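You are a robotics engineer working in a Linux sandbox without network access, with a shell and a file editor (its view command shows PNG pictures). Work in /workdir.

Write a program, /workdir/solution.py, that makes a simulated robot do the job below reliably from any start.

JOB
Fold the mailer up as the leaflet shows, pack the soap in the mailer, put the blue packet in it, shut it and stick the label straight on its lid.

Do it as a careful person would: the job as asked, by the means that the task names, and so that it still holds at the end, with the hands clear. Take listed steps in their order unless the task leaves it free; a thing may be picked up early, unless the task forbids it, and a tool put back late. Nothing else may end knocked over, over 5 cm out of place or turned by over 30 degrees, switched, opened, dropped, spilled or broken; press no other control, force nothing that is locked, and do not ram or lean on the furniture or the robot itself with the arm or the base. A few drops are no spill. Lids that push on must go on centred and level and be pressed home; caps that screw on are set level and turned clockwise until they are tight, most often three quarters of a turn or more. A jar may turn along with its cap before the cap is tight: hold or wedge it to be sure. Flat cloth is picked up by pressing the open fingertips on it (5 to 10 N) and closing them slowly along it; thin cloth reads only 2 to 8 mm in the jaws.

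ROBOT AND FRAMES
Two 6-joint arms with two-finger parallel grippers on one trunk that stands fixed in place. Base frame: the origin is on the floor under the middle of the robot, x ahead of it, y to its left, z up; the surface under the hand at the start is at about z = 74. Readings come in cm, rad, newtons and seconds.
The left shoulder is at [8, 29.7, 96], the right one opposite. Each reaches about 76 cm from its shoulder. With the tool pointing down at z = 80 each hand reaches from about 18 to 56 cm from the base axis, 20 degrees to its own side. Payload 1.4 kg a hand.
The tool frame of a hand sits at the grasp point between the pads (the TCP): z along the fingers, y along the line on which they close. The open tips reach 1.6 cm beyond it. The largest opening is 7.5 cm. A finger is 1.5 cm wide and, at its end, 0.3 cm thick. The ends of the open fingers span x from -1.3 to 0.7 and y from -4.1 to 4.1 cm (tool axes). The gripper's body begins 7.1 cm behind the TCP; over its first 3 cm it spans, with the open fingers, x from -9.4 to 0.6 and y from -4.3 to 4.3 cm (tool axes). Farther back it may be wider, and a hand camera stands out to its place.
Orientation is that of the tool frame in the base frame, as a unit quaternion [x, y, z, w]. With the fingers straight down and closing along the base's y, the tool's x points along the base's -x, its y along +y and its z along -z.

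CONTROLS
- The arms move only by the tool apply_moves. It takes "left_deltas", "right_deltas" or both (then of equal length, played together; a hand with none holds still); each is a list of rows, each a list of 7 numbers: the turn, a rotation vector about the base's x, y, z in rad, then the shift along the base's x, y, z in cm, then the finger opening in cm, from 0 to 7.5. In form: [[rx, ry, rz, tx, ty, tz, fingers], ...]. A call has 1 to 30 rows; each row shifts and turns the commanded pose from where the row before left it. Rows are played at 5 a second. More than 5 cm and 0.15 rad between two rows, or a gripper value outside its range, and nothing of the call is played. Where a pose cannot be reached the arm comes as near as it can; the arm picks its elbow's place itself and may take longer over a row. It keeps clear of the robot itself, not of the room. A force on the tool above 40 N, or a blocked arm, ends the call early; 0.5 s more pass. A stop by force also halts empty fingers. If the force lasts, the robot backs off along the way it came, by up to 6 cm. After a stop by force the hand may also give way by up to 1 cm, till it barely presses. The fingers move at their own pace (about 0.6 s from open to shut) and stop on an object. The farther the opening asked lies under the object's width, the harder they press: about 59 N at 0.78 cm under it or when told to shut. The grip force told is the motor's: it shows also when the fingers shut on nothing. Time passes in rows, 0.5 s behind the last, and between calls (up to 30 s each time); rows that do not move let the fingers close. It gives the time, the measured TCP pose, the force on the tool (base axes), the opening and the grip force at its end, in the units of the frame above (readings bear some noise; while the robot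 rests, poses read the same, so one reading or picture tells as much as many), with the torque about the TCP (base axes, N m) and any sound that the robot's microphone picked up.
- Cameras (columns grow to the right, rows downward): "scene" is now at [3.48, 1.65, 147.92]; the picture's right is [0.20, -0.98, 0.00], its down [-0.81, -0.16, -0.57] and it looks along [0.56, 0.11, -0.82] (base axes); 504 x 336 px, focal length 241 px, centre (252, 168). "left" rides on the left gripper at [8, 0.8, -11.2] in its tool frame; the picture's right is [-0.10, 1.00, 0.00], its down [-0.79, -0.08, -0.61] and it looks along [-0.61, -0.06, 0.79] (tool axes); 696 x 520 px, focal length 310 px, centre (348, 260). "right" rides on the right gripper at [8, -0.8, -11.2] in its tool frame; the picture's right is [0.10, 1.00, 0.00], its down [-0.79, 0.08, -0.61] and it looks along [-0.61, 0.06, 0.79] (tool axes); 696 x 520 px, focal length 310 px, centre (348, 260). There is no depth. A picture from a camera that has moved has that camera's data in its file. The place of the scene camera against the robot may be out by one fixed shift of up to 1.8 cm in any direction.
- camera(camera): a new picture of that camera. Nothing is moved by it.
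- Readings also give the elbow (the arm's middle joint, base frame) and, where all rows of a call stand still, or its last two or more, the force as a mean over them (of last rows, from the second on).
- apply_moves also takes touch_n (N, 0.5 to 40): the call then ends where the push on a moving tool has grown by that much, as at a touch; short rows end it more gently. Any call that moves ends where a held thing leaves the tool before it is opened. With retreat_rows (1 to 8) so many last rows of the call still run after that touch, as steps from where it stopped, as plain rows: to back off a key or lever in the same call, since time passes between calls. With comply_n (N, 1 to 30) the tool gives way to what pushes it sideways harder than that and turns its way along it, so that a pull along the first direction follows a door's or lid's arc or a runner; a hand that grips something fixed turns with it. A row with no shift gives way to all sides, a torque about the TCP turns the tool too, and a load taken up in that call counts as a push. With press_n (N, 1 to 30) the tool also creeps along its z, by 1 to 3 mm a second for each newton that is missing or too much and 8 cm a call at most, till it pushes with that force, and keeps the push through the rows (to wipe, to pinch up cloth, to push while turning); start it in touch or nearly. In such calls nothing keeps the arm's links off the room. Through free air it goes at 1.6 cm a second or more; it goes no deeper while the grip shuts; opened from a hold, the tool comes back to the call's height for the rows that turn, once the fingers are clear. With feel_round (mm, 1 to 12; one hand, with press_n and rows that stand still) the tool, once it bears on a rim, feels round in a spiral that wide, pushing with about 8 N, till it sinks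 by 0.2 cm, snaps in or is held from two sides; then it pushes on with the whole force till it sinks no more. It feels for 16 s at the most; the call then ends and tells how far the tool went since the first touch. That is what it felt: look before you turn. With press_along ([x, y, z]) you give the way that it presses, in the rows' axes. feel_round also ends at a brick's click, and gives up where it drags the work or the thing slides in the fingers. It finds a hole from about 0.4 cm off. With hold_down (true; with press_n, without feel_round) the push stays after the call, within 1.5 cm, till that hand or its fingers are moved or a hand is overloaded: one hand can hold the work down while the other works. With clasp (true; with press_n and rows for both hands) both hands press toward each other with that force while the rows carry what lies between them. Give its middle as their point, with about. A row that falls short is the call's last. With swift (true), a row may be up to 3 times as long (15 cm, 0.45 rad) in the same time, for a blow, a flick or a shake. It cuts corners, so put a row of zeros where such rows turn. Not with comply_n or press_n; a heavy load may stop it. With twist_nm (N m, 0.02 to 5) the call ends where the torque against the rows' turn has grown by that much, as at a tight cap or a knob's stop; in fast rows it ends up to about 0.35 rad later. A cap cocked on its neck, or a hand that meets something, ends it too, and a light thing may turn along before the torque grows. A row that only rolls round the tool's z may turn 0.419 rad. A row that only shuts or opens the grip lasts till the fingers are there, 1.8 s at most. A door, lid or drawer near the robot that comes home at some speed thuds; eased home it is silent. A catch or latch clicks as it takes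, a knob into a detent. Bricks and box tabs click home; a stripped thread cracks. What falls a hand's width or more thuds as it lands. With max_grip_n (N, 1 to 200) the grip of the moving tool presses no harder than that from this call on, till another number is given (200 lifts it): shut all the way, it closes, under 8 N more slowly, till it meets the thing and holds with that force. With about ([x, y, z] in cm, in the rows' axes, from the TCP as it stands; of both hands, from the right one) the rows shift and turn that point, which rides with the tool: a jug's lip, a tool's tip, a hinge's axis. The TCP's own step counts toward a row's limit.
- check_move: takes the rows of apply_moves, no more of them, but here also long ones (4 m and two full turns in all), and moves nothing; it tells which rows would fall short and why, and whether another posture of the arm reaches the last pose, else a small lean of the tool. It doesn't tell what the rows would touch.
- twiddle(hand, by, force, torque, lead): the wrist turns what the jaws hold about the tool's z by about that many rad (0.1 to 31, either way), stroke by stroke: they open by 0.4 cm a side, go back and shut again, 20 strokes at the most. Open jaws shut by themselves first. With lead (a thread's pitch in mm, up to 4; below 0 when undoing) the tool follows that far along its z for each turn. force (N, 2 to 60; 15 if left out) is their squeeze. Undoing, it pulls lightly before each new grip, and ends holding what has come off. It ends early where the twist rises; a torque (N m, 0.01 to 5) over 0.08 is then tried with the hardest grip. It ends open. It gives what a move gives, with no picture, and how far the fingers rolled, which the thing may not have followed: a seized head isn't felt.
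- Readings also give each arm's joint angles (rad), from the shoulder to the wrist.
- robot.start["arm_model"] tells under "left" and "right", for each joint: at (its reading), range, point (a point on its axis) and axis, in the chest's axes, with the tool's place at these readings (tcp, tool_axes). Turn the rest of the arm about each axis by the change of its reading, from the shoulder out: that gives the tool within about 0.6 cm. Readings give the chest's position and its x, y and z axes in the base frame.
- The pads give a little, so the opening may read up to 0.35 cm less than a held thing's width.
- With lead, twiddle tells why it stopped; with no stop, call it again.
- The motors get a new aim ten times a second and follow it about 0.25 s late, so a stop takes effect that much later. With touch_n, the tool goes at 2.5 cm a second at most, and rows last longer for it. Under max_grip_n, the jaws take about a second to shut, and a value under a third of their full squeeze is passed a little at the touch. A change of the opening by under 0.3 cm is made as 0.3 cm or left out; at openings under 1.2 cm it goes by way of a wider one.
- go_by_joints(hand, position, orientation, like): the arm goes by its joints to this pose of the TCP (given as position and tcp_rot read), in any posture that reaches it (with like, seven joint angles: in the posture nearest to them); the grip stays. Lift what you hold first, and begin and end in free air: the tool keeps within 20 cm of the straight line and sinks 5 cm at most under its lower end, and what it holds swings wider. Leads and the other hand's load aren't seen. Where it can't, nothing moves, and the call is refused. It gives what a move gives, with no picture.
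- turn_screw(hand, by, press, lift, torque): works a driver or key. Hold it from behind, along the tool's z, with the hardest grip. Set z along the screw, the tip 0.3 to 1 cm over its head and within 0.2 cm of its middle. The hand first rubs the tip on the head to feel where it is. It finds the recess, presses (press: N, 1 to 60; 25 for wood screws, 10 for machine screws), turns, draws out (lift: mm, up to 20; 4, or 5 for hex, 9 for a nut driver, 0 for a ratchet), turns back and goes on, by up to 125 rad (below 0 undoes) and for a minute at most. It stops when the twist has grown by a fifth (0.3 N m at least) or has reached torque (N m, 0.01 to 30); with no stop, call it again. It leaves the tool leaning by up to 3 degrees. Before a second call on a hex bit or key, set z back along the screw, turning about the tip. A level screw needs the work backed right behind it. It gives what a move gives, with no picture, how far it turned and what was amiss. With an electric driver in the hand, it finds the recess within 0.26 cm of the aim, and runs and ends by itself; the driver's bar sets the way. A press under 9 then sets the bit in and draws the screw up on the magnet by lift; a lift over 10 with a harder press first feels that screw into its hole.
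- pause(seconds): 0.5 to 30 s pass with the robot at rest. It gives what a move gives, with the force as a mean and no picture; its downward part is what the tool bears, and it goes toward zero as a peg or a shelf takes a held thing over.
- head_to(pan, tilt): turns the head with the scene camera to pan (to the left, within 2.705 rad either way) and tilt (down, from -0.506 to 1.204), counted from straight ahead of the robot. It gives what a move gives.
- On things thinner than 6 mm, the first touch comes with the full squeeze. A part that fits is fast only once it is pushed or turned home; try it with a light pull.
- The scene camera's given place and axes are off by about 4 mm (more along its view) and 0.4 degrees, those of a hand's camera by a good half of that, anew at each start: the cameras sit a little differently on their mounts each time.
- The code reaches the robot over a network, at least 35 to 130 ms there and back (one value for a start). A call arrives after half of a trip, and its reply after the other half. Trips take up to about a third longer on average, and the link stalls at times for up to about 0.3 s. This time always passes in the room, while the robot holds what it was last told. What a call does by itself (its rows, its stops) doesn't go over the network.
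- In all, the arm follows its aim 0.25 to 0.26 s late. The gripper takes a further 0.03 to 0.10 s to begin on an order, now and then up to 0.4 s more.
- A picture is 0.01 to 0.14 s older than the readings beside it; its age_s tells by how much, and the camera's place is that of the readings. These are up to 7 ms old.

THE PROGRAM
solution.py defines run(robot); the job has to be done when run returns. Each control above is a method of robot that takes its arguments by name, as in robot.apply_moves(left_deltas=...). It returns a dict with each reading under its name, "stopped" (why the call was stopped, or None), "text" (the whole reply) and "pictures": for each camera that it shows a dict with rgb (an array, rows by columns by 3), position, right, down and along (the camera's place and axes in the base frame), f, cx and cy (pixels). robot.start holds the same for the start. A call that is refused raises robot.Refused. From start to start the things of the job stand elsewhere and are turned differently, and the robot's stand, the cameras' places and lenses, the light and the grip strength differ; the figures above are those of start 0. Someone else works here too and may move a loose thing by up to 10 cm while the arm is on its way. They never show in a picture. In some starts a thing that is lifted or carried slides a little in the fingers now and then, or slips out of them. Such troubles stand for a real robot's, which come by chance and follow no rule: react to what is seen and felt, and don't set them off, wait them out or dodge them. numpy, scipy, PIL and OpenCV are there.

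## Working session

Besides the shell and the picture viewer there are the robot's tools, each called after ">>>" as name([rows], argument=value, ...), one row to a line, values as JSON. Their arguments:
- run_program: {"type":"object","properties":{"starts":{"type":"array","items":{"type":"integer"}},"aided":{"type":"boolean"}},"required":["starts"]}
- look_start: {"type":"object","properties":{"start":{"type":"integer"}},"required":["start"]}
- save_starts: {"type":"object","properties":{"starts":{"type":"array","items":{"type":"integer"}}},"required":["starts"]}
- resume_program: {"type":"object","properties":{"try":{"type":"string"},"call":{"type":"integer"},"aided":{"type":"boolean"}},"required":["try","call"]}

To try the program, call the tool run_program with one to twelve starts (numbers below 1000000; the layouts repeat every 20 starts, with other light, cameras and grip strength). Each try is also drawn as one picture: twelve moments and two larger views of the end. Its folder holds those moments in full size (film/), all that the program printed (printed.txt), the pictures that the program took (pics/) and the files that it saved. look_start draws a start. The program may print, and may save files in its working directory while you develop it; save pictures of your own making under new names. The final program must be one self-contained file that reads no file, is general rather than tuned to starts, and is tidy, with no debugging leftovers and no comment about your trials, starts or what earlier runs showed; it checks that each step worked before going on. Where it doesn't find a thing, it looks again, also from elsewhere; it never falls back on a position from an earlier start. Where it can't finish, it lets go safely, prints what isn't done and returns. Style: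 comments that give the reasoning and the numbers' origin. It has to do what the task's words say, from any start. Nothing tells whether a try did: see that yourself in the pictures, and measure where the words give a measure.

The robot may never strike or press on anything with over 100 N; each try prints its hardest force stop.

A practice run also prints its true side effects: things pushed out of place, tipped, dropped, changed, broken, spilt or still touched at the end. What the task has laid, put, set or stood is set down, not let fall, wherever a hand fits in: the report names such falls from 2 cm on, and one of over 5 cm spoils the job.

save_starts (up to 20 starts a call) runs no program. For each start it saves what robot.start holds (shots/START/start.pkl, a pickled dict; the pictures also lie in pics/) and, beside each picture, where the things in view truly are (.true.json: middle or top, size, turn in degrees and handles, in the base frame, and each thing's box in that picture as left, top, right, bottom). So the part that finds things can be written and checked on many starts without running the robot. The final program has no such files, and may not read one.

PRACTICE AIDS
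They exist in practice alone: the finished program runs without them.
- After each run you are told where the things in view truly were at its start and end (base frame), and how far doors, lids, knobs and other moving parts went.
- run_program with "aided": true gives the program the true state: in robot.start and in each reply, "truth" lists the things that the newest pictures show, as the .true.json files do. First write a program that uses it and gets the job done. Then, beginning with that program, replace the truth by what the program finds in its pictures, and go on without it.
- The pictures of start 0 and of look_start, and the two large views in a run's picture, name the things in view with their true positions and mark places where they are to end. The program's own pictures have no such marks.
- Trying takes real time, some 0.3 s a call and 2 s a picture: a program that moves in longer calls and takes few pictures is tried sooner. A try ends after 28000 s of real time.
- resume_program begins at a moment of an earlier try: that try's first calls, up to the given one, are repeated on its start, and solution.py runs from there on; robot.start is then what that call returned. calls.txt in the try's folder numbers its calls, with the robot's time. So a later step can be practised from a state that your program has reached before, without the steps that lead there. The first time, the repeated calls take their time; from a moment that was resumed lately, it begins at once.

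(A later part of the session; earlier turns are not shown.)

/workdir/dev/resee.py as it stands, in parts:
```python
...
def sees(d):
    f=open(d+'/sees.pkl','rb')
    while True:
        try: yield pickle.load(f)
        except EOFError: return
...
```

```bash
cd /workdir && cat dev/lib/h_main.py && cat dev/mk.sh dev/rs dev/pp.py dev/vv.py dev/peek.py; ls dev runs | head -150 | tr '\n' ' '
```

```text
# --------------------------------------------------------------------------- laying out the work

def stages(rig):
    """For each stage: where the mailer lies best for the arms on a bare table, how it is folded
    then, and the widest poses of the left and the right hand."""
    walls = dict(front=84, back=82)
    ears = dict.fromkeys(("front", "back", "front ear-", "back ear-", "front ear+", "back ear+"), 90)
    side = {**ears, "side+": 90, "rim+": 90, "inner+": 90}
    tray = {**side, "side-": 90, "rim-": 90, "inner-": 90}
    pushes = {flap: flap_way(flap, walls if "ear" in flap else tray)[::3] for flap in PUSHES}
    ear_pushes = pushes["front ear+"] + pushes["back ear+"]

    def rolling(pivot):
        return [*side_entry(SPRUNG[0], pivot), under_side((60, 0, 0)), under_side(HALF_ROLLED), side_grip(4, 9)]

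    return {
        "lift": ((33.5, 5, -60), {}, [scoop(0.7, 0), scoop(*SCOOPING[1]), under_tuck(6), RAISING[-1]],
                 [under_front(25, -2, 4, 1.2, -10), under_front(25, 2.7, 3.8, 0.2, -20)]),
        "walls": ((33.5, 5, -99), dict(front=86), [BESIDE_LID[0], BESIDE_LID[-1], behind_lid(90), behind_lid(148)],
                  [moved(shift(y=-2), front_grip(96, 5)), front_grip(146, 0, 4.2, 4.5, 35),
                   hand(17.5, 0, CARD, 90, 0, 12, 2.5)]),
        "ears-": ((39, 4, -90), walls, ear_pushes, [front_grip(84, 4)]),
        "ears+": ((39, 4, -90), walls, [front_grip(84, 4)], ear_pushes),
        "side+": ((39, 4, -90), ears, [front_grip(78, 4), lid_grip(STEEP, 4, 7, 70)], rolling(-20)),
        "side-": ((39, 4, -90), side, rolling(-9.5), [side_grip(0)]),
        "pack": ((42, 4, -52), tray, [hand(-4.6, 0, z, 90, 0, 22, 6) for z in (1, 9)],
                 [side_grip(0), side_grip(4, 9), front_grip(90, 5), front_grip(84, 5, 7.5)]),
        "flaps": ((39, 4, -90), tray, [lid_grip(LEVEL), lid_grip(LEVEL, 4, 8)],
                  [front_grip(90)] + pushes["wing+"] + pushes["tuck"]),
        "wing": ((39, 4, -90), tray, pushes["wing+"], [front_grip(90)]),
        "shut": ((39, 4, -90), tray, [WATCHING],
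                 [front_grip(90), *wedge_entry(-5), wedge(50, -47, 2.3), wedge(80, -47, 2.3), wedge(90, 2, 5, 15)]
                 + [moved(ON_LID, grip) for grip in LabelGrip(lower_finger(rig), 20 * lower_finger(rig)).laying()]),
    }


def choose_site(rig, best_place, angles, *grips, goods=()):
    """The place nearest to the best one at which mailer and hands keep clear of what stands about.

    Round the given goods, it leaves room for a hand.
    """
    edge = at(shift(z=-TABLE), Mailer(0, 0, 0).changed(angles).balls()[:, :3])
    fixed = [block for name, block in rig.blocks.items() if name not in GOODS]

    def rooms(site):
        yield rig.over_table(at(site, rectangle((2 * SIDE_X, 2 * WALL_Y)))) + 1
        balls = as_balls(at(site, edge))
        yield min(block.gaps(balls).min() for block in fixed) - 1
        yield from (room_round(rig, name, rig.mailer.moved(site)) - ELBOW_ROOM for name in goods)
        for arm, way in zip(rig.arms, grips):
            for T, gap in placed(site, arm, way):
                yield 25 * arm.slack(T) - 1.5
                balls = arm_balls(arm, T, gap)
                yield min(TRUNK.gaps(balls).min() - 1.5, *(block.gaps(balls).min() - 0.5 for block in fixed))

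    offsets = np.array(list(product(range(-8, 9, 1), range(-12, 21, 2), range(-24, 25, 4))))
    costs = np.linalg.norm(offsets * [0.1, 0.05, 0.04], axis=1)
    best, chosen = -np.inf, None
    for k in np.argsort(costs):
        site, room = on_table(*(offsets[k] + best_place)), 1.5
        for each in rooms(site) if room - costs[k] > best else ():
            room = min(room, each)
            if room - costs[k] <= best:
                break
        if room - costs[k] > best:
            best, chosen = room - costs[k], site
    return chosen


def survey(rig):
    """Calibrate, find everything on the table, and decide where each stage is to be done."""
    rig.mailer, rig.blocks = None, {}
    rig.mailer = calibrate(rig)
    view = rig.overview()
    rig.table = table_outline(view)
    for name in ("feeder", *GOODS):
        look_for(rig, name)
    for k, block in enumerate(find_clutter(view, rig.mailer, list(rig.blocks.values()))):
        rig.blocks[f"thing {k + 1}"] = block
    rig.sites = {name: choose_site(rig, *stage) for name, stage in stages(rig).items()}


def work_area(rig):
    """Balls on all that the mailer and the hands will sweep close over the table."""
    balls = [rig.mailer.moved(blank_frame(row)).balls() for row in blank_way(rig, rig.sites["lift"])[1::2]]
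    for name, (_, angles, *grips) in stages(rig).items():
        balls.append(rig.mailer.moved(rig.sites[name]).changed(angles).balls())
        balls += [arm_balls(arm, *grip) for arm, way in zip(rig.arms, grips)
                  for grip in placed(rig.sites[name], arm, way)]
    balls = np.vstack(balls)
    return balls[balls[:, 2] - balls[:, 3] < TABLE + 5]


def make_room(rig):
    """Put the goods aside if they lie where the mailer is to be folded."""
    left = rig.left
    rig.see()
    area = work_area(rig)
    for name in GOODS:
        look_for(rig, name)
        if rig.blocks[name].gaps(area).min() > 2:
            continue
        spots = np.array([(x, y, TABLE, 0) for x in range(24, 53) for y in range(20, 64)
                          if 22 < np.hypot(x - left.foot[0], y - left.foot[1]) < 46])
        room = np.min([ball_gaps(spots, area), [rig.over_table([spot[:3]]) + 2 for spot in spots]]
                      + [block.gaps(spots) for other, block in rig.blocks.items() if other != name], axis=0)
        x, y = spots[np.argmax(np.minimum(room, 9) - 0.02 * np.hypot(*(spots[:, :2] - HANDY).T)), :2]
        goal = pick_up(rig, name, [on_table(x, y, yaw) for yaw in range(0, 360, 45)])
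        rig.travel(left, shift(z=3.5) @ goal, speed=15)
        if not set_down(rig, name, goal, 3.5):
            raise Failed(f"something is in the way of the {name}")
        rig.rest(left)
        look_for(rig, name)


# --------------------------------------------------------------------------- the job

STEPS = (
    ("finding the things", survey),
    ("making room", make_room),
    ("folding the front wall", fold_front),
    ("folding the back wall", fold_back),
    ("folding the left ears", lambda rig: fold_ears(rig, rig.left)),
    ("folding the right ears", lambda rig: fold_ears(rig, rig.right)),
    ("locking the right side", first_side),
    ("locking the left side", second_side),
    ("packing the soap", lambda rig: pack(rig, "soap")),
    ("packing the blue packet", lambda rig: pack(rig, "packet")),
    ("folding the right wing and the tuck flap", fold_flaps),
    ("folding the left wing", fold_last_wing),
    ("shutting the lid", shut_lid),
    ("laying the label on the lid", lay_label),
    ("pressing the label down", press_label),
    ("checking that the label is straight", check_label),
)


def let_go(rig):
    """Set down what is carried, free both hands and take them out of the way.

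    A label that has not touched anything yet is kept for the next attempt.
    """
    keeping = None if rig.label_grip is None else rig.right
    for arm in rig.arms:
        arm.command = arm.reading.copy()
        if arm is not keeping:
            if len(arm.load):
                rig.feel(arm, shift(z=TABLE + TIP - arm.here[2, 3]) @ arm.here, 4, 2.5)
            if arm.gap > arm.gap_command + CARD / 2 or arm.anchor is not None and arm.gap < CARD:
                rig.follow({arm: [(None, min(arm.gap + 1.5, 7.5))] * 2})
            arm.load = NO_LOAD
    for arm in rig.arms:
        if arm.anchor is not None or rig.clearance(arm, arm_balls(arm, arm.here, arm.gap)) < 1:
            back = [shift(z=0.3 * d) @ arm.here @ shift(z=-d) for d in range(1, 8)]
            rig.follow({arm: [(T, None) for T in back if arm.slack(T) > 0] + [STAY]}, 5)
        arm.command, arm.anchor = arm.reading.copy(), None
    for arm in rig.arms:
        try:
            rig.rest(arm)
        except Failed as why:
            print(f"The {arm.name} hand stays where it is: {why}.")


def attempt(rig, name, step):
    for _ in range(4):
        try:
            step(rig)
            return True
        except (Failed, rig.robot.Refused, ValueError, cv2.error) as why:    # the last two: nothing to fit to
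            print(f"Trouble in {name}: {why}.")
        try:
            let_go(rig)
        except rig.robot.Refused as why:
            print(f"The hands could not be freed: {why}.")
    return False


def run(robot):
    rig = Rig(robot)
    for k, (name, step) in enumerate(STEPS):
        if not attempt(rig, name, step):
            print("Not done: " + ", ".join(name for name, _ in STEPS[k:]) + ".")
            return
    print("The mailer is folded, packed, shut and labelled.")
#!/bin/bash
# mk.sh ["python lines appended"]
cd /workdir; cat dev/lib/*.py dev/dbg.py > solution.py; for l in "$@"; do echo "$l" >> solution.py; done; python3 -c "import solution"
#!/usr/bin/env python3
"""rs RUN:START:K ... ["py line" ...]: build for resuming; prints try and call"""
import sys,re,pickle,subprocess
fs=[];ls=[]
for a in sys.argv[1:]:
    if re.fullmatch(r'\d+:\d+:\w+',a):
        r,s,k=a.split(':'); f=f'/workdir/runs/{int(r):03d}_start{s}/keep_{k}.pkl'; fs.append(f); print(f'{int(r):03d}_start{s}',pickle.load(open(f,'rb'))['n'])
    else: ls.append(a)
subprocess.run(['/workdir/dev/mk.sh',f'RESUME={fs}',*ls])
#!/usr/bin/env python3
"""pp.py RUNDIR n n ... [cCOLS] [sSIZE]: tile raw pictures"""
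import sys,glob,numpy as np,cv2
d=sys.argv[1]; A=sys.argv[2:]; opt=lambda c,v:next((int(a[1:]) for a in A if a[0]==c),v)
S=opt('s',500); C=opt('c',3); ims=[]
for n in [int(a) for a in A if a.isdigit()]:
    f=glob.glob(f'/workdir/runs/{d}/pics/{n:03d}_*.png')[0]; im=cv2.imread(f)
    if 'scene' in f: im=im[60:285,130:430]
    else: im=im[::-1,::-1]
    im=cv2.resize(im,(S,S*3//4),interpolation=cv2.INTER_CUBIC); cv2.putText(im,f.split('/')[-1][:-4],(2,14),0,.5,(0,255,255),1); ims.append(im)
ims+=[0*ims[0]]*(-len(ims)%C if len(ims)>C else 0)
cv2.imwrite('/workdir/v/a.png',np.vstack([np.hstack(ims[k:k+C]) for k in range(0,len(ims),C)]))
import sys;sys.path.insert(0,'/workdir')
from solution import *
import glob
from PIL import Image
def rd(start,run=None): return sorted(glob.glob(f'/workdir/runs/{run:03d}_start{start}' if run else f'/workdir/runs/*_start{start}'))[-1]
def lv(start,n,run=None): return lf(glob.glob(f'{rd(start,run)}/view_{n:03d}_*')[0])
def lf(f):
    d=pickle.load(open(f,'rb'))
    if 'png' in d: d['rgb']=cv2.imdecode(d['png'],1)
    v=View(d,d['camera'],(d['ms']['x'],d['ms']['y'],74) if d.get('ms') else (40,0,74)); v.truth=truth(dict(truth=d['truth'] or [])); v.things={t['name']:t for t in d['truth'] or []}; v.file=f; v.where=d.get('where')
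    v.m=Mailer(0,0,0).changed(d['ms']) if d.get('ms') else None
    if d.get('table') is not None: v.keep_to(d['table'])
    return v
def sv(im,n='a'): Image.fromarray(np.clip(im,0,255).astype(np.uint8)).save(f'/workdir/v/{n}.png')
def drawn(v,m=None,size=440,half=24,masks=False):
    im=v.rgb.copy(); m=m or v.m
    if masks: im=0.5*im+127*np.dstack([v.card|v.pale,v.table|v.pale,v.blue|v.pale])
    if 'scene' in v.file and m is not None and half:
        c=v.pixels(m.frame[:3,3]+[3,0,4]); r=half*v.f/np.linalg.norm(v.camera[:3,3]-m.frame[:3,3]); k=size/2/r; o=np.array([size/2,size*3/8])-k*c
    else: k=size/im.shape[1]; o=np.zeros(2)
    im=cv2.warpAffine(im,np.array([[k,0,o[0]],[0,k,o[1]]]),(size,size*3//4),flags=cv2.INTER_CUBIC).clip(0,255).astype(np.uint8)
    v.to=lambda p:(16*(k*v.pixels(p)+o)).clip(-3e4,3e4).astype(np.int32)
    return im
def lines(v,im,m,col=(0,255,255)):
    for name,T in m.placements().items(): cv2.polylines(im,[v.to(at(T,facing(PANELS[name][2],T,v.camera)))],True,col,1,cv2.LINE_AA,4)
    return im
def tile(ims,cols=3,n='a'):
    ims=list(ims)+[0*ims[0]]*(-len(ims)%cols if len(ims)>cols else 0); sv(np.vstack([np.hstack(ims[k:k+cols]) for k in range(0,len(ims),cols)]),n)
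if __name__=='__main__':
    # vv.py START[:RUN] n n ... [m] [l] [sSIZE] [cCOLS]
    s,*r=map(int,sys.argv[1].split(':')); ims=[]; A=sys.argv[2:]; opt=lambda c,d:next((int(a[1:]) for a in A if a[0]==c),d)
    for n in [int(a) for a in A if a.isdigit()]:
        v=lv(s,n,*r); im=drawn(v,size=opt('s',440),half=opt('h',24),masks='m' in A)
        if 'l' in A: lines(v,im,v.m)
        if 'scene' not in v.file: im=np.ascontiguousarray(im[::-1,::-1])
        cv2.putText(im,str(n),(2,14),0,.5,(255,255,0),1); ims.append(im)
    tile(ims,opt('c',3))
def run(robot):
    s=robot.start
    print(s['stopped']); print(s['text'][:900])
    r=robot.camera(camera='scene'); robot.camera(camera='left'); robot.camera(camera='right')
    print([(t['name'][7:],t.get('now'),t['centre'],t.get('yaw'),t.get('tilt')) for t in r['truth'] if t['name'] in('mailer','mailer lid','mailer back wall','mailer tuck flap','mailer front wall','mailer right lid wing')])
dev: cal1.pkl dbg.py dbg_054.py dry dry.py ed.py final.sh kin.py lay.py lg lib lib_054 lib_057 lib_058 lib_060 lib_062 lib_074 lib_082 lib_089 lib_094 lib_095 lib_104 lib_106 mk.sh o.py off.py old peek.py pp.py resee.py rs sheet.py sm solution_106.py t1.py t10.py t2.py t3.py t4.py t5.py t6.py t7.py t9.py t_slip.py vv.py vw.py x1.py x10.py x2.py x3.py x4.py x5.py x6.py x7.py x8.py x9.py x_054.py  runs: 003_start1 004_start1 005_start3 006_start3 007_start3 008_start3 009_start3 010_start14 010_start16 010_start3 011_start3 012_start3 013_start3 014_start3 015_start3 016_start3 017_start3 018_start3 019_start3 020_start3 021_start3 022_start3 023_start3 024_start3 025_start3 026_start3 027_start3 028_start3 029_start3 030_start3 031_start3 032_start3 033_start3 034_start3 035_start3 036_start3 037_start3 038_start3 039_start3 040_start3 041_start3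 042_start3 043_start3 044_start3 045_start3 046_start3 047_start3 048_start3 049_start3 050_start3 051_start3 052_start3 053_start3 054_start3 055_start22 055_start23 055_start34 056_start23 057_start21 057_start22 057_start23 057_start34 058_start24 058_start25 058_start27 058_start29 058_start31 058_start37 059_start31 060_start40 060_start42 060_start46 060_start47 060_start48 060_start50 060_start52 060_start53 060_start55 060_start57 060_start58 060_start59 061_start53 062_start61 062_start62 062_start63 062_start64 062_start65 062_start68 062_start70 062_start72 
```

```bash
cd /workdir && cat runs/107_start283/printed.txt | head -40; ls runs/107_start283 runs/109_start283 | head -80 | tr '\n' ' '; sed -n 150,225p runs/107_start283/calls.txt | cut -c1-170
```

```text
Trouble in folding the back wall: the left hand was stopped.
Trouble in folding the left ears: the left hand was stopped.
Trouble in folding the left ears: the table is in the left hand's way.
Trouble in folding the left ears: the table is in the left hand's way.
Trouble in folding the left ears: the table is in the left hand's way.
Not done: folding the left ears, folding the right ears, locking the right side, locking the left side, packing the soap, packing the blue packet, folding the right wing and the tuck flap, folding the left wing, shutting the lid, laying the label on the lid, pressing the label down, checking that the label is straight.
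runs/107_start283: calls.txt film film.png pics printed.txt solution.py  runs/109_start283: calls.txt film film.png keep_0.pkl keep_1.pkl keep_2.pkl keep_3.pkl keep_4.pkl log.txt pics printed.txt sees.pkl solution.py view_003_scene.pkl view_006_left.pkl view_008_left.pkl view_010_left.pkl view_012_left.pkl view_014_left.pkl view_016_left.pkl view_018_left.pkl view_022_right.pkl view_024_right.pkl view_026_right.pkl view_028_right.pkl view_030_right.pkl view_032_right.pkl view_034_right.pkl view_036_scene.pkl view_037_scene.pkl view_038_scene.pkl view_039_scene.pkl view_040_scene.pkl view_041_scene.pkl view_042_scene.pkl view_044_left.pkl view_046_left.pkl view_049_left.pkl view_052_left.pkl view_054_left.pkl view_057_left.pkl view_067_scene.pkl view_068_scene.pkl view_069_scene.pkl view_073_scene.pkl view_074_left.pkl view_078_scene.pkl view_079_left.pkl view_089_scene.pkl view_090_right.pkl view_112_scene.pkl view_117_scene.pkl view_118_left.pkl view_119_right.pkl view_136_scene.pkl view_137_right.pkl view_138_scene.pkl view_139_right.pkl view_155_scene.pkl view_166_scene.pkl 150 311.4 s apply_moves
151 315.0 s apply_moves
152 318.6 s apply_moves
153 322.3 s apply_moves
154 326.6 s apply_moves
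155 326.7 s camera
156 334.3 s apply_moves
157 336.1 s apply_moves
158 336.9 s apply_moves
159 341.9 s apply_moves
160 342.0 s camera
161 342.1 s camera
162 347.7 s apply_moves
163 349.1 s apply_moves
164 350.2 s apply_moves
165 354.9 s apply_moves
166 356.1 s apply_moves
167 356.2 s camera
168 356.4 s camera
169 356.6 s camera
170 362.1 s apply_moves
171 363.4 s apply_moves
172 364.4 s apply_moves
173 368.9 s apply_moves
174 370.0 s apply_moves
175 370.1 s camera
176 370.3 s camera
177 371.9 s apply_moves
178 372.9 s apply_moves
179 373.1 s camera
180 373.2 s camera
181 374.4 s apply_moves
182 381.1 s apply_moves
183 383.9 s apply_moves
184 384.9 s apply_moves
185 385.0 s camera
186 385.1 s camera
187 389.1 s apply_moves
188 391.1 s apply_moves
189 391.2 s camera
190 391.4 s camera
191 392.5 s apply_moves
192 399.1 s apply_moves
193 400.9 s apply_moves
194 402.0 s apply_moves
195 402.3 s camera
196 402.4 s camera
197 406.5 s apply_moves
198 410.7 s apply_moves
199 410.8 s camera
200 410.9 s camera
201 411.1 s camera
202 412.2 s apply_moves
203 417.8 s apply_moves
204 418.8 s apply_moves
205 418.9 s camera
206 419.1 s camera
207 426.2 s apply_moves
208 427.4 s apply_moves
209 431.9 s apply_moves
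210 433.4 s apply_moves
211 434.6 s apply_moves
212 435.8 s apply_moves
213 437.0 s apply_moves
214 438.0 s apply_moves
215 438.1 s camera
216 444.8 s apply_moves
217 446.2 s apply_moves
218 456.8 s pause
219 461.0 s apply_moves
220 461.1 s camera
221 462.3 s apply_moves
222 462.4 s camera
223 470.1 s apply_moves
224 472.9 s apply_moves
225 473.0 s camera
```

```bash
cd /workdir && cat dev/dbg.py; ls runs/107_start283/pics | grep png | sed -n 20,120p | tr '\n' ' '
```

```text
# ======== DEBUG ========
import pickle, os, time, sys, traceback
np.set_printoptions(precision=2,suppress=True,linewidth=220)
TIPS=False; DRY=False; RESUME=None; UNTIL=99; LAST={}; SEEN=set(); PATCH=None
def log(*a):
    a=[round(float(x),2) if isinstance(x,(float,np.floating)) else x for x in a]
    if DRY: return print(*a) if '!!' in str(a[0]) or DRY>1 else None
    with open('log.txt','a') as f: print(*a,file=f)
TN={'front wall':'front','back wall':'back','lid':'lid','tuck flap':'tuck'}
for _s,_t in(('right','+'),('left','-')):
    for _a,_b in(('front ear','front ear'),('back ear','back ear'),('lid wing','wing'),('outer wall','side'),('wall top','rim'),('inner wall','inner')): TN[_s+' '+_a]=_b+_t
def truth(reply):
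    o={}; piv={}
    for t in reply.get('truth',[]):
        if t['name']=='mailer': o.update(x=t['centre'][0],y=t['centre'][1],yaw=t['yaw'],tilt=t['tilt'],z=round(t['centre'][2]-74.15,2))
        elif t['name'][7:] in TN: o[TN[t['name'][7:]]]=t['now']; piv[TN[t['name'][7:]]]=t['pivot']
    if 'x' in o and len(piv)>3 and o['tilt']<2:
        pl=Mailer(0,0,0).changed({k:o[k] for k in piv}).placements(); A=[[0,0]]; B=[[o['x'],o['y']]]
        for k,p in piv.items():
            par,h,_=PANELS[k]; q=par; ok=True
            while q!='floor': ok&=q in piv; q=PANELS[q][0]
            if ok: A.append(at(pl[par],h[:3,3]+[0,15.435 if 'wing' in k else 7.8 if 'back ear' in k else -7.8 if 'front ear' in k else 0,0])[:2]); B.append(p[:2])
        A=np.array(A)@[1,1j]; B=np.array(B)@[1,1j]; r=np.sum((B-B.mean())*np.conj(A-A.mean()))+150*np.exp(1j*np.radians(o['yaw'])); r/=abs(r); c=B.mean()-r*A.mean()
        o.update(x=c.real,y=c.imag,yaw=np.degrees(np.angle(r)))
    return o
def ab(k): return k.replace('front ear','fe').replace('back ear','be')
def fmt(st): return ' '.join(f'{ab(k)}={v:.1f}' if k in('x','y','z','yaw') else f'{ab(k)}={v:.0f}' for k,v in sorted(st.items(),key=lambda kv:(kv[0] not in('x','y','yaw'),kv[0])) if abs(v)>(0.25 if k=='z' else 2.5) or k in('x','y'))
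def where(skip=('follow','go','move','travel','approach','push','feel','settle','see','views','<listcomp>','look','overview','<lambda>','rep','where','carry','pinch','press','lift_off','rest','choose','wait')):
    f=sys._getframe(1); via=''
    while f.f_code.co_name in skip: via=f.f_code.co_name; f=f.f_back
    return f'{f.f_code.co_name}:{f.f_lineno-f.f_code.co_firstlineno} {via}'
def others(reply):
    return {t['name'].replace('blue ','').replace('label f','f'):(*t['centre'],t['yaw'],t['tilt']) for t in reply.get('truth') or [] if t['name'] in('soap','blue packet','label','label feeder')}
def changes(L):
    t=truth(L); c={k:v for k,v in t.items() if abs(v-LAST.get(k,0))>(0.35 if k in'xyz' else 1.9)}; LAST.update(c)
    o={k:v for k,v in others(L).items() if np.abs((np.array(v)-LAST.get(k,0))*[1,1,1,.15,.1]).max()>0.35}; LAST.update(o)
    return [f'{ab(k)}={v:.1f}' if k in'xyz' else f'{ab(k)}={v:.0f}' for k,v in c.items()]+[k+'='+','.join(f'{x:g}' for x in v) for k,v in o.items()]
def rep(rig,*arms):
    L=rig.reply; s=''
    if 'push' in where() and not DRY and TIPS:
        s+=' tip'+','.join(f'{x:.1f}' for x in rig.fingertip(arms[0]))+' hold'+','.join(f'{x:.1f}' for x in rig.fingertip(rig.other(arms[0])))
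        s+=''.join(' piv'+','.join(f'{x:.1f}' for x in at(inv(arms[0].anchor),t['pivot'])) for t in L.get('truth',[]) if t['name']=='mailer tuck flap')
    for a in arms:
        d,w=step_between(a.command,a.reading); s+=' '+a.name[0].upper()
        if np.abs(d).max()>0.35: s+=' e'+','.join(f'{x:.1f}' for x in d)
        if np.abs(a.force).max()>3.5: s+=' F'+','.join(f'{x:.0f}' for x in a.force)
        if abs(a.gap-a.gap_command)>0.12: s+=f' g{a.gap}'
    log(f"{L.get('time'):.0f} {where()}{s} |",*changes(L))
class Spy:
    def __init__(s,robot,n=0): s._r=robot; s.start=robot.start; s.Refused=robot.Refused; s.n=n; s.cam={}
    def __getattr__(s,k):
        f=getattr(s._r,k)
        def g(**kw):
            s.n+=1; r=f(**kw)
            if k=='camera': s.cam=r
            for l in r['text'].split('\n'):
                if l and not l.startswith(('left_','right_','left ','right ','time','chest','head','stops so far')) and k!='camera' and 'changed by as much' not in l:
                    key=re.sub(r'[\d.]+','',l)[:60]; log('   TEXT',l[:70] if key in SEEN else l[:260]); SEEN.add(key)
            return r
        return g
def keep(rig,k):
    d={a:b for a,b in rig.__dict__.items() if a not in('robot','left','right','arms','mailer','blocks','reply','packed')}
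    pickle.dump(dict(n=rig.robot.n,d=d,packed={k:(b.frame,b.size) for k,b in rig.packed.items()},ms=rig.mailer and rig.mailer.state,blocks={k:(b.frame,b.size) for k,b in rig.blocks.items()},reply={k:v for k,v in rig.reply.items() if k!='pictures'},arms={a.name:dict(a.__dict__) for a in rig.arms}),open(f'keep_{k}.pkl','wb'))
def restore(robot,path):
    d=pickle.load(open(path,'rb'))
    rig=Rig.__new__(Rig); rig.label_grip=None; rig.__dict__.update(d['d']); rig.packed={k:Block(*v) for k,v in d.get('packed',{}).items()}; rig.robot=Spy(robot,d['n']); rig.reply=d['reply']; rig.mailer=Mailer(0,0,0).changed(d['ms']) if d['ms'] else None; rig.blocks={k:Block(*v) for k,v in d['blocks'].items()}
    rig.left,rig.right=rig.arms=Arm.__new__(Arm),Arm.__new__(Arm)
    for a,n in zip(rig.arms,('left','right')): a.__dict__.update(d['arms'][n])
    for k,b in rig.blocks.items():
        if b.size[2]==27: rig.blocks[k]=Block(b.frame@shift(y=-b.size[1]/2)@rx(-18)@shift(y=b.size[1]/2),(*b.size[:2],30))
    return rig
def near(rig,arm,T,gap,n=3,skip=()):
    g=rig.gaps(arm,arm_balls(arm,T,gap)); B=np.vstack([HAND_BALLS,np.full((10,5),-30)])
    return f'slack {arm.slack(T):.2f} '+' '.join(f"{ab(k)}:{g[k].min():.1f}@{B[g[k].argmin(),0]:.0f},{TIP-B[g[k].argmin(),2]:.0f}" for k in sorted(g,key=lambda k:g[k].min()) [:n+len(skip)] if k not in skip)
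_R={k:getattr(Rig,k) for k in('follow','see','look','overview','wait')}
def follow(s,ways,speed=10.0,**o):
    for arm,way in ways.items():
        worst=(9,'')
        for T,g in way:
            if T is None: continue
            g=arm.gap_command if g is None else g
            G=s.gaps(arm,arm_balls(arm,T,g)); G['table']=G['table'][len(HAND_BALLS)-24:]; G['trunk']=G['trunk']+.5; G['arm']=G['arm']+1
            for k in G:
                if k not in PANELS and not(k=='arm' and len(ways)>1): worst=min(worst,(G[k].min(),k))
            worst=min(worst,(10*arm.slack(T),'slack'))
        if worst[0]<0: log(f'   !! {arm.name} {worst[1]} {worst[0]:.1f}',where())
    r=_R['follow'](s,ways,speed,**o); rep(s,*ways); return r
def wait(s,seconds=.5): _R['wait'](s,seconds); rep(s)
def store(rig,v,tag):
    pickle.dump(dict(png=cv2.imencode('.png',v.rgb.astype(np.uint8))[1],camera=v.camera,f=v.f,cx=v.centre[0]+.5,cy=v.centre[1]+.5,truth=rig.robot.cam.get('truth'),ms=rig.mailer and rig.mailer.state,table=rig.table,where=where(('store','look','overview','see','views','<lambda>'))),open(f'view_{rig.robot.n:03d}_{tag}.pkl','wb'))
    VIEWS.append((v,rig.robot.cam,f'{rig.robot.n}{tag[0]}')); return v
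VIEWS=[]
def look(s,arm): return store(s,_R['look'](s,arm),arm.name)
def overview(s,pan=PANS[0]): return store(s,_R['overview'](s,pan),'scene')
def see(s,loose=(),guesses=({},)):
    VIEWS.clear(); t0=time.process_time()
    try: return _R['see'](s,loose,guesses)
    finally:
        pickle.dump(([v[2] for v in VIEWS],list(loose),list(guesses),s.mailer.state,where()),open('sees.pkl','ab'))
        t=truth(VIEWS[0][1]); t['rock']=t.get('tilt',0); m=s.mailer
        keys=['x','y','yaw',*dict.fromkeys([*loose,*(k for g in guesses for k in g)])]
        log(f'   SEE {where()[:-4]}',','.join(v[2] for v in VIEWS),*[f'{ab(k)}={m[k]:.{int(k in "xy")}f}'+(f'({wrap(m[k]-t[k]):+.{int(k in ("x","y","yaw"))}f})' if k in t and 'x' in t else '') for k in keys],f'mis={misfit(VIEWS[0][0],m):.3f} {time.process_time()-t0:.0f}s |',*changes(VIEWS[0][1]))
for _f in(follow,see,look,overview,wait): setattr(Rig,_f.__name__,_f)
def _found(f):
    def g(view,*a,**k):
        r=f(view,*a,**k); log('   FIND',f.__name__[5:],a[0] if a and isinstance(a[0],str) else '',VIEWS[-1][2] if VIEWS else '',getattr(view,'score',0),None if r is None else np.round([r[0,3],r[1,3],yaw_of(r)],1),'|',*(changes(VIEWS[-1][1]) if VIEWS else ())); return r
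    return g
def attempt(rig,name,step):
    k=[n for n,_ in STEPS].index(name)
    for t in range(1 if DRY else TRIES):
        if not DRY: keep(rig,f'{k}'+'bcdefg'[:t][-1:])
        log(f'STEP {k} {name} call {rig.robot.n} t={rig.reply["time"]:.0f} real={time.time()-T0:.0f}')
        try:
            step(rig); log('DONE',fmt({a:b for a,b in LAST.items() if np.isscalar(b)})); return True
        except (Failed,rig.robot.Refused) as why:
            log('!! TROUBLE',k,why,[f'{f.name}' for f in traceback.extract_tb(sys.exc_info()[2])[1:]],fmt({a:b for a,b in LAST.items() if np.isscalar(b)}))
            let_go(rig)
    return False
TRIES=3; T0=time.time()
def run(robot):
    global find_goods,find_label,find_feeder,T0
    T0=time.time(); find_goods,find_label,find_feeder=map(_found,(find_goods,find_label,find_feeder))
    try:
        global RESUME
        if isinstance(RESUME,list):
            def far(f):
                r=pickle.load(open(f,'rb'))['reply']; return sum(np.abs(np.array(r[k])-robot.start[k]).sum() for k in('left_position','right_position'))+.3*abs(r['time']-robot.start['time'])
            RESUME=min(RESUME,key=far); log('RESUME',RESUME,far(RESUME))
        rig=restore(robot,RESUME) if RESUME else Rig(Spy(robot)); k0=int(re.search(r'keep_(\d+)',RESUME)[1]) if RESUME else 0
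        if PATCH: PATCH(rig)
        for k,(name,step) in enumerate(STEPS):
            if k0<=k<=UNTIL:
                if not attempt(rig,name,step): return log('GAVE UP')
                if k==0: log('SITES',*[f'{n}={T[0,3]:.0f},{T[1,3]:.0f},{yaw_of(T):.0f}' for n,T in rig.sites.items()]); log('BLOCKS',*[f'{n}={b.frame[0,3]:.0f},{b.frame[1,3]:.0f},{yaw_of(b.frame):.0f}/'+'x'.join(f'{x:.0f}' for x in b.size) for n,b in rig.blocks.items()])
                if k==UNTIL: keep(rig,k+1); log('UNTIL call',rig.robot.n)
        log('END',rig.reply['time'],'real',round(time.time()-T0))
    except Exception: log('!! CRASH',''.join(traceback.format_exc().splitlines(True)[-8:]))
048_scene.png 049_scene.png 050_scene.png 051_scene.png 052_scene.png 053_scene.png 055_left.png 065_left.png 068_left.png 072_left.png 086_scene.png 087_scene.png 088_scene.png 093_scene.png 094_left.png 099_scene.png 100_left.png 110_scene.png 111_right.png 134_scene.png 140_scene.png 141_left.png 142_right.png 163_scene.png 164_right.png 165_scene.png 166_right.png 176_scene.png 184_scene.png 189_scene.png 190_left.png 196_scene.png 197_left.png 198_right.png 204_scene.png 205_left.png 208_scene.png 209_left.png 214_scene.png 215_left.png 218_scene.png 219_left.png 224_scene.png 225_left.png 228_scene.png 229_left.png 230_right.png 234_scene.png 235_left.png 244_scene.png 249_scene.png 251_scene.png 254_scene.png 255_right.png 264_scene.png 265_left.png 266_right.png 275_scene.png 277_scene.png 278_right.png 289_scene.png 291_scene.png 292_right.png 303_scene.png 305_scene.png 306_right.png 
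```

```bash
cd /workdir && python3 dev/pp.py 107_start283 176 184 189 196 204 214 224 228 234 244 249 251 c4 s400; grep -n "STEP 3" -A22 runs/109_start283/log.txt | cut -c1-200
```

```text
118:STEP 3 folding the back wall call 137 t=269 real=310
119-   SEE see_walls:2 138s,139r x=33.9(-0.1) y=5.4(+0.0) yaw=-99(-0.0) front=89(+5) back=25(+0) rock=24(-1) mis=0.000 1s |
120-   holdF [ 1.3  0.5 -0.2] 6.53 [ 5.81 -5.05 10.53] [ 0.06  0.56 -0.82]
121-272 fold_back:6 approach L |
122-   holdF [ 0.1 -0.2 -0.9] L [-1.5 -0.5  0.2] [ 5.84 -5.06 10.5 ]
123-274 fold_back:6 approach L |
124-   holdF [-0.3  0.6 -0.7] L [-2.   1.2  0.4] [ 5.84 -5.06 10.5 ]
125-274 fold_back:6 approach L |
126-   holdF [ 0.2  0.3 -0.7] L [-0.7 -0.5 -0.6] [ 5.84 -5.06 10.5 ]
127-276 fold_back:6 approach L |
128-   holdF [ 0.1  1.4 -0.1] L [-2.5 -0.2 -0.5] [ 5.84 -5.07 10.5 ]
129-277 fold_back:6 approach L |
130-   holdF [ 0.9  0.6 -0.3] L [-2.   0.  -0.5] [ 5.85 -5.06 10.5 ]
131-278 fold_back:6 approach L |
132-   holdF [-0.2  0.5  0.5] L [-2.1 -0.5  0. ] [ 5.84 -5.06 10.5 ]
133-279 fold_back:6 approach L |
134-   holdF [ 0.2  0.6 -0.7] L [-2.7  0.1  0.1] [ 5.84 -5.06 10.5 ]
135-280 fold_back:6 approach L |
136-   holdF [ 0.  -0.4  0. ] L [-3.2  0.   0.5] [ 5.85 -5.06 10.5 ]
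137-291 hold:9 travel R |
138-292 hold:10 go R | x=33.5 tilt=1 z=0.1
139-294 hold:11 press R F-0,-1,8 |
140-295 hold:11 press R e-0.2,-0.1,0.4 F1,-2,17 |
```

View /workdir/v/a.png

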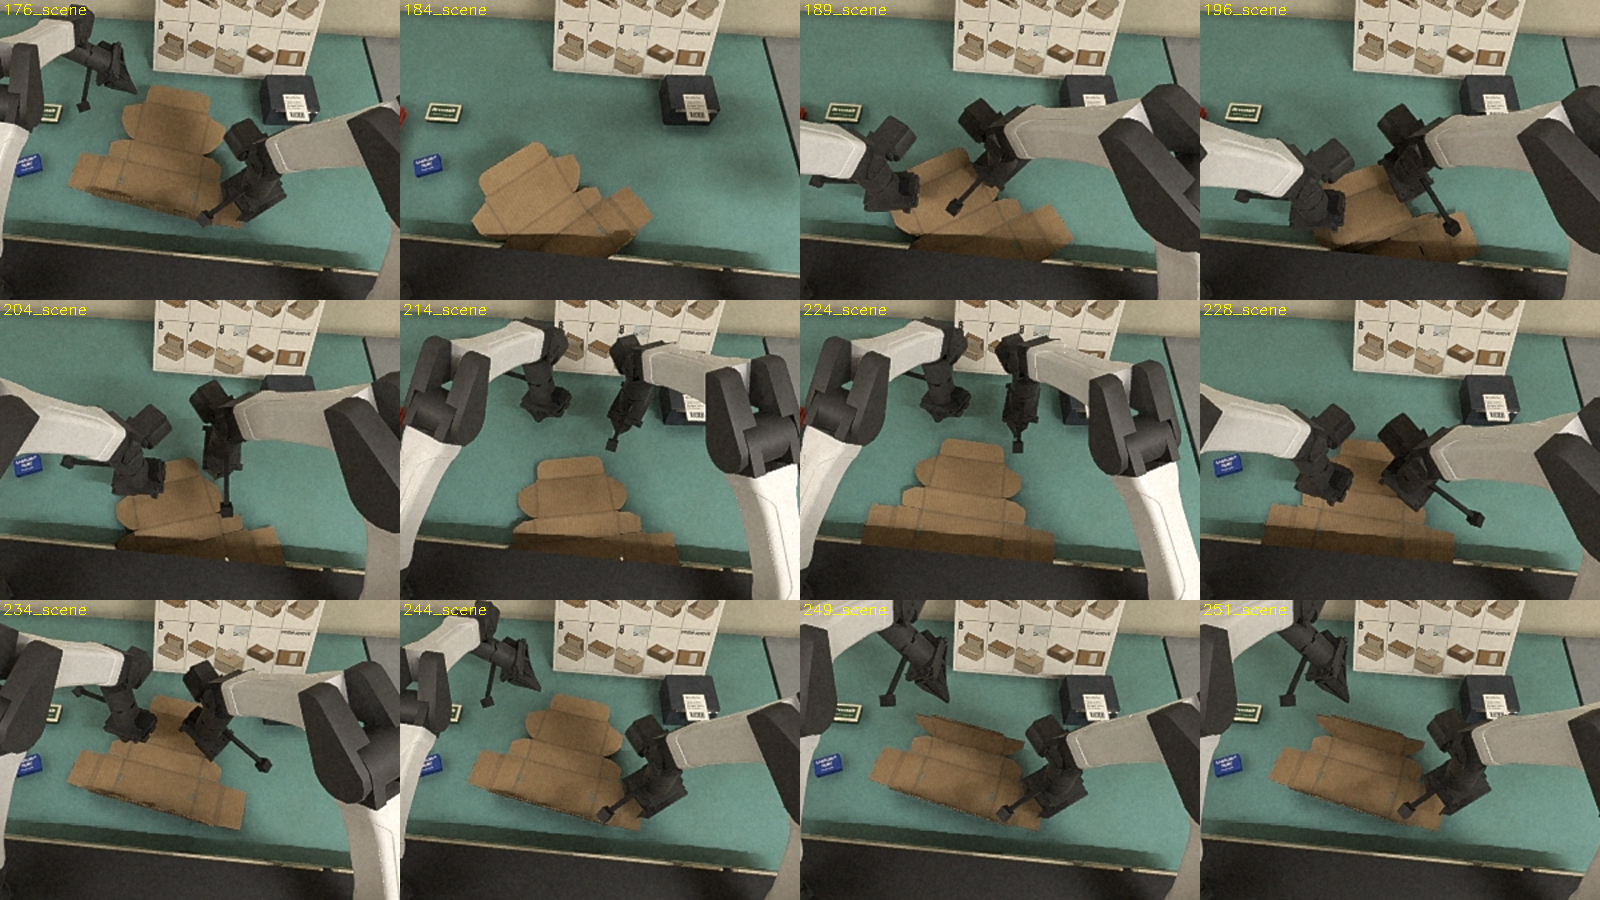

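```bash
cd /workdir && python3 - <<'E'
import glob,re
for f in sorted(glob.glob('runs/*/log.txt')):
    r=int(f[5:8])
    if r<60: continue
    t=open(f).read()
    for m in re.finditer(r'STEP 3 .*?(?=\nSTEP|\Z)',t,re.S):
        s=m[0]; sees=re.findall(r'SEE fold_back:\d+ \S+ x=(\S+?)\(.*?y=(\S+?)\(.*?yaw=(-?\d+)',s)
        F=re.findall(r'fold_back:\d+ move L.*?F(\S+)',s)
        if len(sees)>=2: print(f[5:-8],sees[0],sees[-1],F,'TROUBLE' if 'TROUBLE' in s else '')
E
```

```text
060_start40 ('34.7', '5.0', '-99') ('34.7', '5.1', '-99') [] 
060_start46 ('34.8', '4.8', '-99') ('33.7', '4.9', '-96') ['2,-0,4'] 
060_start47 ('33.7', '7.2', '-99') ('33.7', '7.2', '-99') [] 
060_start48 ('29.7', '-5.1', '-91') ('29.7', '-5.1', '-91') ['1,2,4'] 
060_start50 ('34.5', '4.7', '-99') ('34.5', '4.7', '-99') ['1,0,5'] 
060_start55 ('32.8', '17.1', '-99') ('32.7', '17.0', '-99') ['1,0,4'] 
060_start57 ('29.5', '13.2', '-86') ('29.5', '13.2', '-86') ['1,1,4'] 
060_start58 ('31.8', '5.1', '-95') ('31.8', '5.1', '-94') [] 
060_start59 ('33.5', '5.1', '-98') ('33.4', '5.1', '-98') [] 
062_start61 ('30.7', '9.4', '-91') ('30.7', '9.3', '-90') ['1,1,5'] 
062_start62 ('33.7', '5.4', '-99') ('33.7', '5.4', '-98') ['4,-1,3'] 
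062_start63 ('33.5', '5.2', '-99') ('33.4', '5.2', '-99') ['3,-1,5'] 
062_start64 ('33.6', '7.2', '-95') ('33.6', '7.2', '-95') [] 
062_start65 ('33.6', '4.9', '-99') ('33.5', '5.0', '-99') ['1,-0,4'] 
062_start68 ('29.6', '-5.0', '-91') ('29.7', '-5.0', '-91') ['1,-0,4'] 
062_start72 ('33.7', '4.8', '-99') ('33.7', '4.9', '-99') ['3,-0,4'] 
062_start73 ('33.6', '5.5', '-99') ('33.6', '5.5', '-98') ['2,-0,4'] 
062_start76 ('32.4', '-0.8', '-99') ('32.4', '-0.7', '-98') ['2,-1,6'] 
062_start77 ('28.3', '12.9', '-87') ('21.1', '11.7', '-63') [] TROUBLE
062_start77 ('21.3', '12.1', '-63') ('21.3', '12.3', '-63') ['7,3,6'] 
062_start78 ('31.7', '5.3', '-95') ('31.7', '5.2', '-95') ['2,0,4'] 
065_start70 ('33.2', '4.5', '-99') ('33.2', '4.5', '-99') ['2,-1,4'] 
066_start78 ('31.7', '5.2', '-95') ('31.7', '5.2', '-95') [] 
068_start77 ('28.5', '13.2', '-86') ('24.5', '13.8', '-73') [] TROUBLE
068_start77 ('24.5', '13.8', '-73') ('24.4', '13.9', '-73') ['4,7,24'] 
071_start77 ('27.8', '13.2', '-83') ('27.8', '13.2', '-83') ['1,1,4'] 
072_start77 ('28.5', '13.2', '-86') ('28.5', '13.2', '-86') ['2,1,4'] 
074_start80 ('33.8', '5.2', '-99') ('33.5', '5.3', '-98') ['3,0,4'] 
074_start81 ('30.7', '9.4', '-91') ('30.5', '9.4', '-90') ['2,-0,4'] 
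074_start86 ('33.5', '5.2', '-99') ('33.4', '5.2', '-99') [] 
074_start87 ('33.6', '5.1', '-99') ('33.6', '5.1', '-99') [] 
074_start89 ('31.6', '5.1', '-94') ('31.7', '5.1', '-94') ['2,0,4'] 
074_start91 ('32.6', '4.8', '-96') ('32.4', '4.9', '-95') [] 
074_start94 ('33.8', '5.2', '-98') ('33.7', '5.2', '-98') ['2,1,4'] 
074_start95 ('31.7', '7.1', '-95') ('31.7', '7.0', '-94') [] 
074_start96 ('33.6', '7.0', '-99') ('33.5', '7.1', '-98') [] 
074_start97 ('28.5', '13.2', '-87') ('28.5', '13.2', '-86') ['1,-0,5'] 
074_start99 ('33.5', '5.1', '-99') ('33.2', '5.2', '-98') [] 
082_start100 ('33.8', '5.1', '-99') ('33.7', '5.1', '-99') ['2,0,4'] 
082_start101 ('30.6', '9.1', '-91') ('30.3', '9.1', '-90') ['1,-0,4'] 
082_start102 ('33.6', '5.2', '-99') ('33.6', '5.2', '-99') ['3,0,4'] 
082_start103 ('34.0', '5.3', '-99') ('33.9', '5.3', '-99') ['2,-0,4'] 
082_start104 ('33.7', '7.1', '-95') ('33.7', '7.1', '-95') [] 
082_start105 ('33.6', '5.0', '-99') ('33.6', '5.0', '-99') ['3,-1,4'] 
082_start108 ('29.6', '-5.3', '-91') ('29.6', '-5.4', '-91') ['0,2,4'] 
082_start110 ('33.5', '4.8', '-99') ('33.5', '4.7', '-99') ['3,-2,4'] 
082_start112 ('33.7', '4.7', '-99') ('33.7', '4.7', '-99') ['2,0,4'] 
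082_start116 ('33.6', '7.3', '-99') ('33.6', '7.4', '-99') [] 
087_start113 ('33.7', '5.6', '-99') ('33.6', '5.6', '-98') ['2,-0,5'] 
088_start113 ('33.6', '5.5', '-99') ('33.5', '5.5', '-98') [] 
089_start106 ('33.8', '5.0', '-99') ('33.9', '5.0', '-99') ['2,0,4', '-4,0,-1'] 
089_start107 ('33.6', '5.1', '-99') ('33.4', '5.2', '-98') ['2,0,4'] 
089_start109 ('31.6', '5.2', '-94') ('31.6', '5.2', '-94') ['2,-0,4'] 
089_start114 ('33.6', '5.1', '-99') ('33.5', '5.3', '-98') ['2,-0,4'] 
089_start115 ('31.5', '8.9', '-95') ('31.5', '9.0', '-94') ['1,-0,5'] 
089_start117 ('29.5', '13.5', '-86') ('29.5', '13.5', '-86') ['2,1,4'] 
089_start118 ('31.9', '5.3', '-94') ('31.8', '5.3', '-94') ['1,0,4'] 
089_start119 ('33.5', '4.7', '-99') ('33.3', '4.8', '-98') ['2,0,4'] 
089_start123 ('33.8', '5.1', '-99') ('33.8', '5.2', '-99') ['2,0,5'] 
089_start131 ('32.4', '4.9', '-95') ('32.4', '4.9', '-95') [] 
089_start132 ('33.8', '5.3', '-98') ('33.8', '5.3', '-98') [] 
089_start133 ('33.7', '5.6', '-99') ('33.7', '5.7', '-99') ['2,-1,4'] 
096_start215 ('31.5', '7.1', '-94') ('31.4', '7.1', '-94') ['2,0,5'] 
105_start254 ('34.0', '5.0', '-99') ('33.9', '5.1', '-99') ['2,0,4'] 
105_start256 ('33.5', '7.1', '-99') ('33.4', '7.1', '-98') ['3,-0,4'] 
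105_start259 ('32.7', '5.2', '-99') ('32.7', '5.2', '-99') ['2,-1,4', '-4,0,1'] 
109_start281 ('30.6', '9.0', '-91') ('30.4', '9.1', '-90') ['1,1,5'] 
109_start283 ('34.0', '5.2', '-99') ('33.9', '5.2', '-99') ['4,1,1', '4,1,0'] 
```

```bash
cd /workdir && grep "STEP 3" -A200 runs/109_start283/log.txt | sed -n 24,120p | cut -c1-160; sed -n 1,110p dev/lib/b_mailer.py
```

```text
296 hold:11 press R e-0.2,-0.1,0.5 F1,-2,20 |
297 hold:11 press R e-0.2,-0.2,0.6 F1,-3,25 |
   SEE fold_back:10 155s x=34.0(+0.5) y=5.2(-0.2) yaw=-99(+0.0) front=85(+1) back=25 mis=0.000 0s |
   holdF [ 1.1 -2.9 24.8] 4.6 [17.68 -1.67  0.25] [ 0.05 -0.07 -1.  ]
298 fold_back:12 move L |
   holdF [ 1.1 -2.1 23.2] L [-3.2  0.3  1.4] [17.68 -1.67  0.25]
300 fold_back:12 move L | tilt=4 z=0.8 side+=2 back=33
   holdF [ 1.8 -4.  24.1] L [ 1.4 -0.5 -0.9] [17.67 -1.67  0.25]
302 fold_back:12 move L | tilt=6 z=1.4 lid=4 back=44
   holdF [ 1.1 -4.6 24.4] L [3.2 0.  0.1] [17.67 -1.67  0.25]
303 fold_back:12 move L e0.5,-0.1,-0.1 F4,1,1 | lid=8 back=60
   holdF [-0.1 -3.7 24.6] L [4.5 0.9 0.9] [17.67 -1.67  0.25]
305 fold_back:12 move L e0.6,0.2,-0.1 F4,1,0 | back=80
   holdF [ 1.3 -3.2 24.7] L [4.1 0.6 0.2] [17.67 -1.67  0.25]
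306 fold_back:12 move L e0.5,-0.1,0.0 | tilt=0 z=0.1 side+=-0 back=100
   holdF [ 1.8 -3.2 24.5] L [ 0.7 -0.1  0. ] [17.67 -1.67  0.25]
308 fold_back:12 move L e0.4,-0.2,0.1 | back=121
   holdF [ 0.8 -2.2 23.5] L [0.1 0.9 1.4] [17.67 -1.67  0.25]
309 fold_back:12 move L e0.4,-0.1,0.1 | lid=16 be+=-3
   holdF [ 0.8 -3.3 24.8] L [ 2.6 -0.3  2.7] [17.67 -1.67  0.25]
320 fold_back:13 wait | lid=13 be+=-8
324 fold_back:14 move L | be+=-1 lid=3 back=82
   SEE fold_back:16 166s x=33.9(+0.5) y=5.2(-0.2) yaw=-99(-0.1) front=73 back=84(+2) mis=0.000 0s |
325 fold_back:17 lift_off R |
DONE x=33.5 y=5.6 yaw=-98.0 back=82 front=84 lid=3
UNTIL call 167
END 325.0 real 375
# --------------------------------------------------------------------------- the mailer
# Mailer frame: origin on the table under the middle of the floor panel, x along its length,
# y toward the lid. The outlines were measured on a top view of the flat blank.

CARD = 0.3
WALL_Y, LID_Y, TUCK_Y, TUCK_END = 5.15, 10.45, 20.42, 25.05
EAR_X, SIDE_X, RIM_X, INNER_X, INNER_END, WING_X = 8.98, 9.33, 14.62, 15.31, 20.36, 8.18


def _panels():
    """name -> (parent, hinge frame whose x is the crease, outline on the flat blank)."""
    def both(half):
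        return half + [(-x, y) for x, y in half[::-1]]

    def hinge(x, y, yaw):
        return shift(x, y, CARD / 2) @ rz(yaw)

    panels = {
        "floor": (None, None, both([(SIDE_X, -WALL_Y), (SIDE_X, WALL_Y)])),
        "front": ("floor", hinge(0, -WALL_Y, 180),
                  both([(0.5, -9.45), (1.05, -10.4), (EAR_X, -10.4), (EAR_X, -WALL_Y)])),
        "back": ("floor", hinge(0, WALL_Y, 0), both([(EAR_X, WALL_Y), (EAR_X, LID_Y)])),
        "lid": ("back", hinge(0, LID_Y, 0), both([(WING_X, LID_Y), (WING_X, TUCK_Y)])),
        "tuck": ("lid", hinge(0, TUCK_Y, 0),
                 both([(7.75, TUCK_Y), (7.7, 23.47), (7.05, 24.46), (6.09, TUCK_END)])),
    }
    ear = [(EAR_X, 5.42), (13.4, 5.42), (13.7, 5.75), (13.7, 8.63), (11.2, 10.08), (EAR_X, 10.23)]
    wing = [(WING_X, 10.65), (9.56, 11.04), (11.06, 12.44), (12.57, 14.82), (12.57, 18.19),
            (WING_X, 19.74)]
    for s, tag in ((1, "+"), (-1, "-")):
        for name, parent, x, outline in (
                ("front ear", "front", EAR_X, [(x, -y) for x, y in ear[::-1]]),
                ("back ear", "back", EAR_X, ear),
                ("wing", "lid", WING_X, wing),
                ("side", "floor", SIDE_X, [(SIDE_X, -5.3), (RIM_X, -5.3), (RIM_X, 5.3), (SIDE_X, 5.3)]),
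                ("rim", "side" + tag, RIM_X,
                 [(RIM_X, -4.9), (INNER_X, -4.87), (INNER_X, 4.87), (RIM_X, 4.9)]),
                ("inner", "rim" + tag, INNER_X,
                 [(INNER_X, -4.87), (INNER_END, -4.59), (INNER_END, 4.59), (INNER_X, 4.87)])):
            panels[name + tag] = (parent, hinge(s * x, 0, -90 * s),
                                  [(s * u, v) for u, v in outline][::s])
    return {name: (parent, frame, np.array(outline))
            for name, (parent, frame, outline) in panels.items()}


PANELS = _panels()


class Mailer:
    """Where the mailer lies, how far each crease is folded, and how far it is rocked back."""

    def __init__(self, x, y, yaw):
        self.state = dict.fromkeys(PANELS, 0.0)
        self.state.update(x=x, y=y, yaw=yaw, rock=0.0)

    def __getitem__(self, key):
        return self.state[key]

    def changed(self, changes):
        other = Mailer(0, 0, 0)
        other.state = {**self.state, **changes}
        return other

    def moved(self, frame):
        return self.changed(dict(x=frame[0, 3], y=frame[1, 3], yaw=yaw_of(frame)))

    @property
    def frame(self):
        return on_table(self["x"], self["y"], self["yaw"])

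    def placements(self):
        """For each panel, the pose that takes flat-blank coordinates to the room."""
        placed = {}
        for name, (parent, hinge, _) in PANELS.items():
            if parent is None:
                placed[name] = self.frame @ shift(y=WALL_Y) @ rx(-max(self["rock"], 0)) @ shift(y=-WALL_Y)
            elif self[name]:
                placed[name] = placed[parent] @ hinge @ rx(self[name]) @ inv(hinge)
            else:
                placed[name] = placed[parent]
        return placed

    def balls(self):
        """Points along all its edges."""
        points = np.vstack([at(T, np.vstack([EDGE_SAMPLES[name][0][::4], facing(PANELS[name][2], T, T)]))
                            for name, T in self.placements().items()])
        return as_balls(points)


def folded(angles):
    """The panels' placements in the mailer's own frame, with the given creases folded."""
    return {name: shift(z=-TABLE) @ T for name, T in Mailer(0, 0, 0).changed(angles).placements().items()}
```

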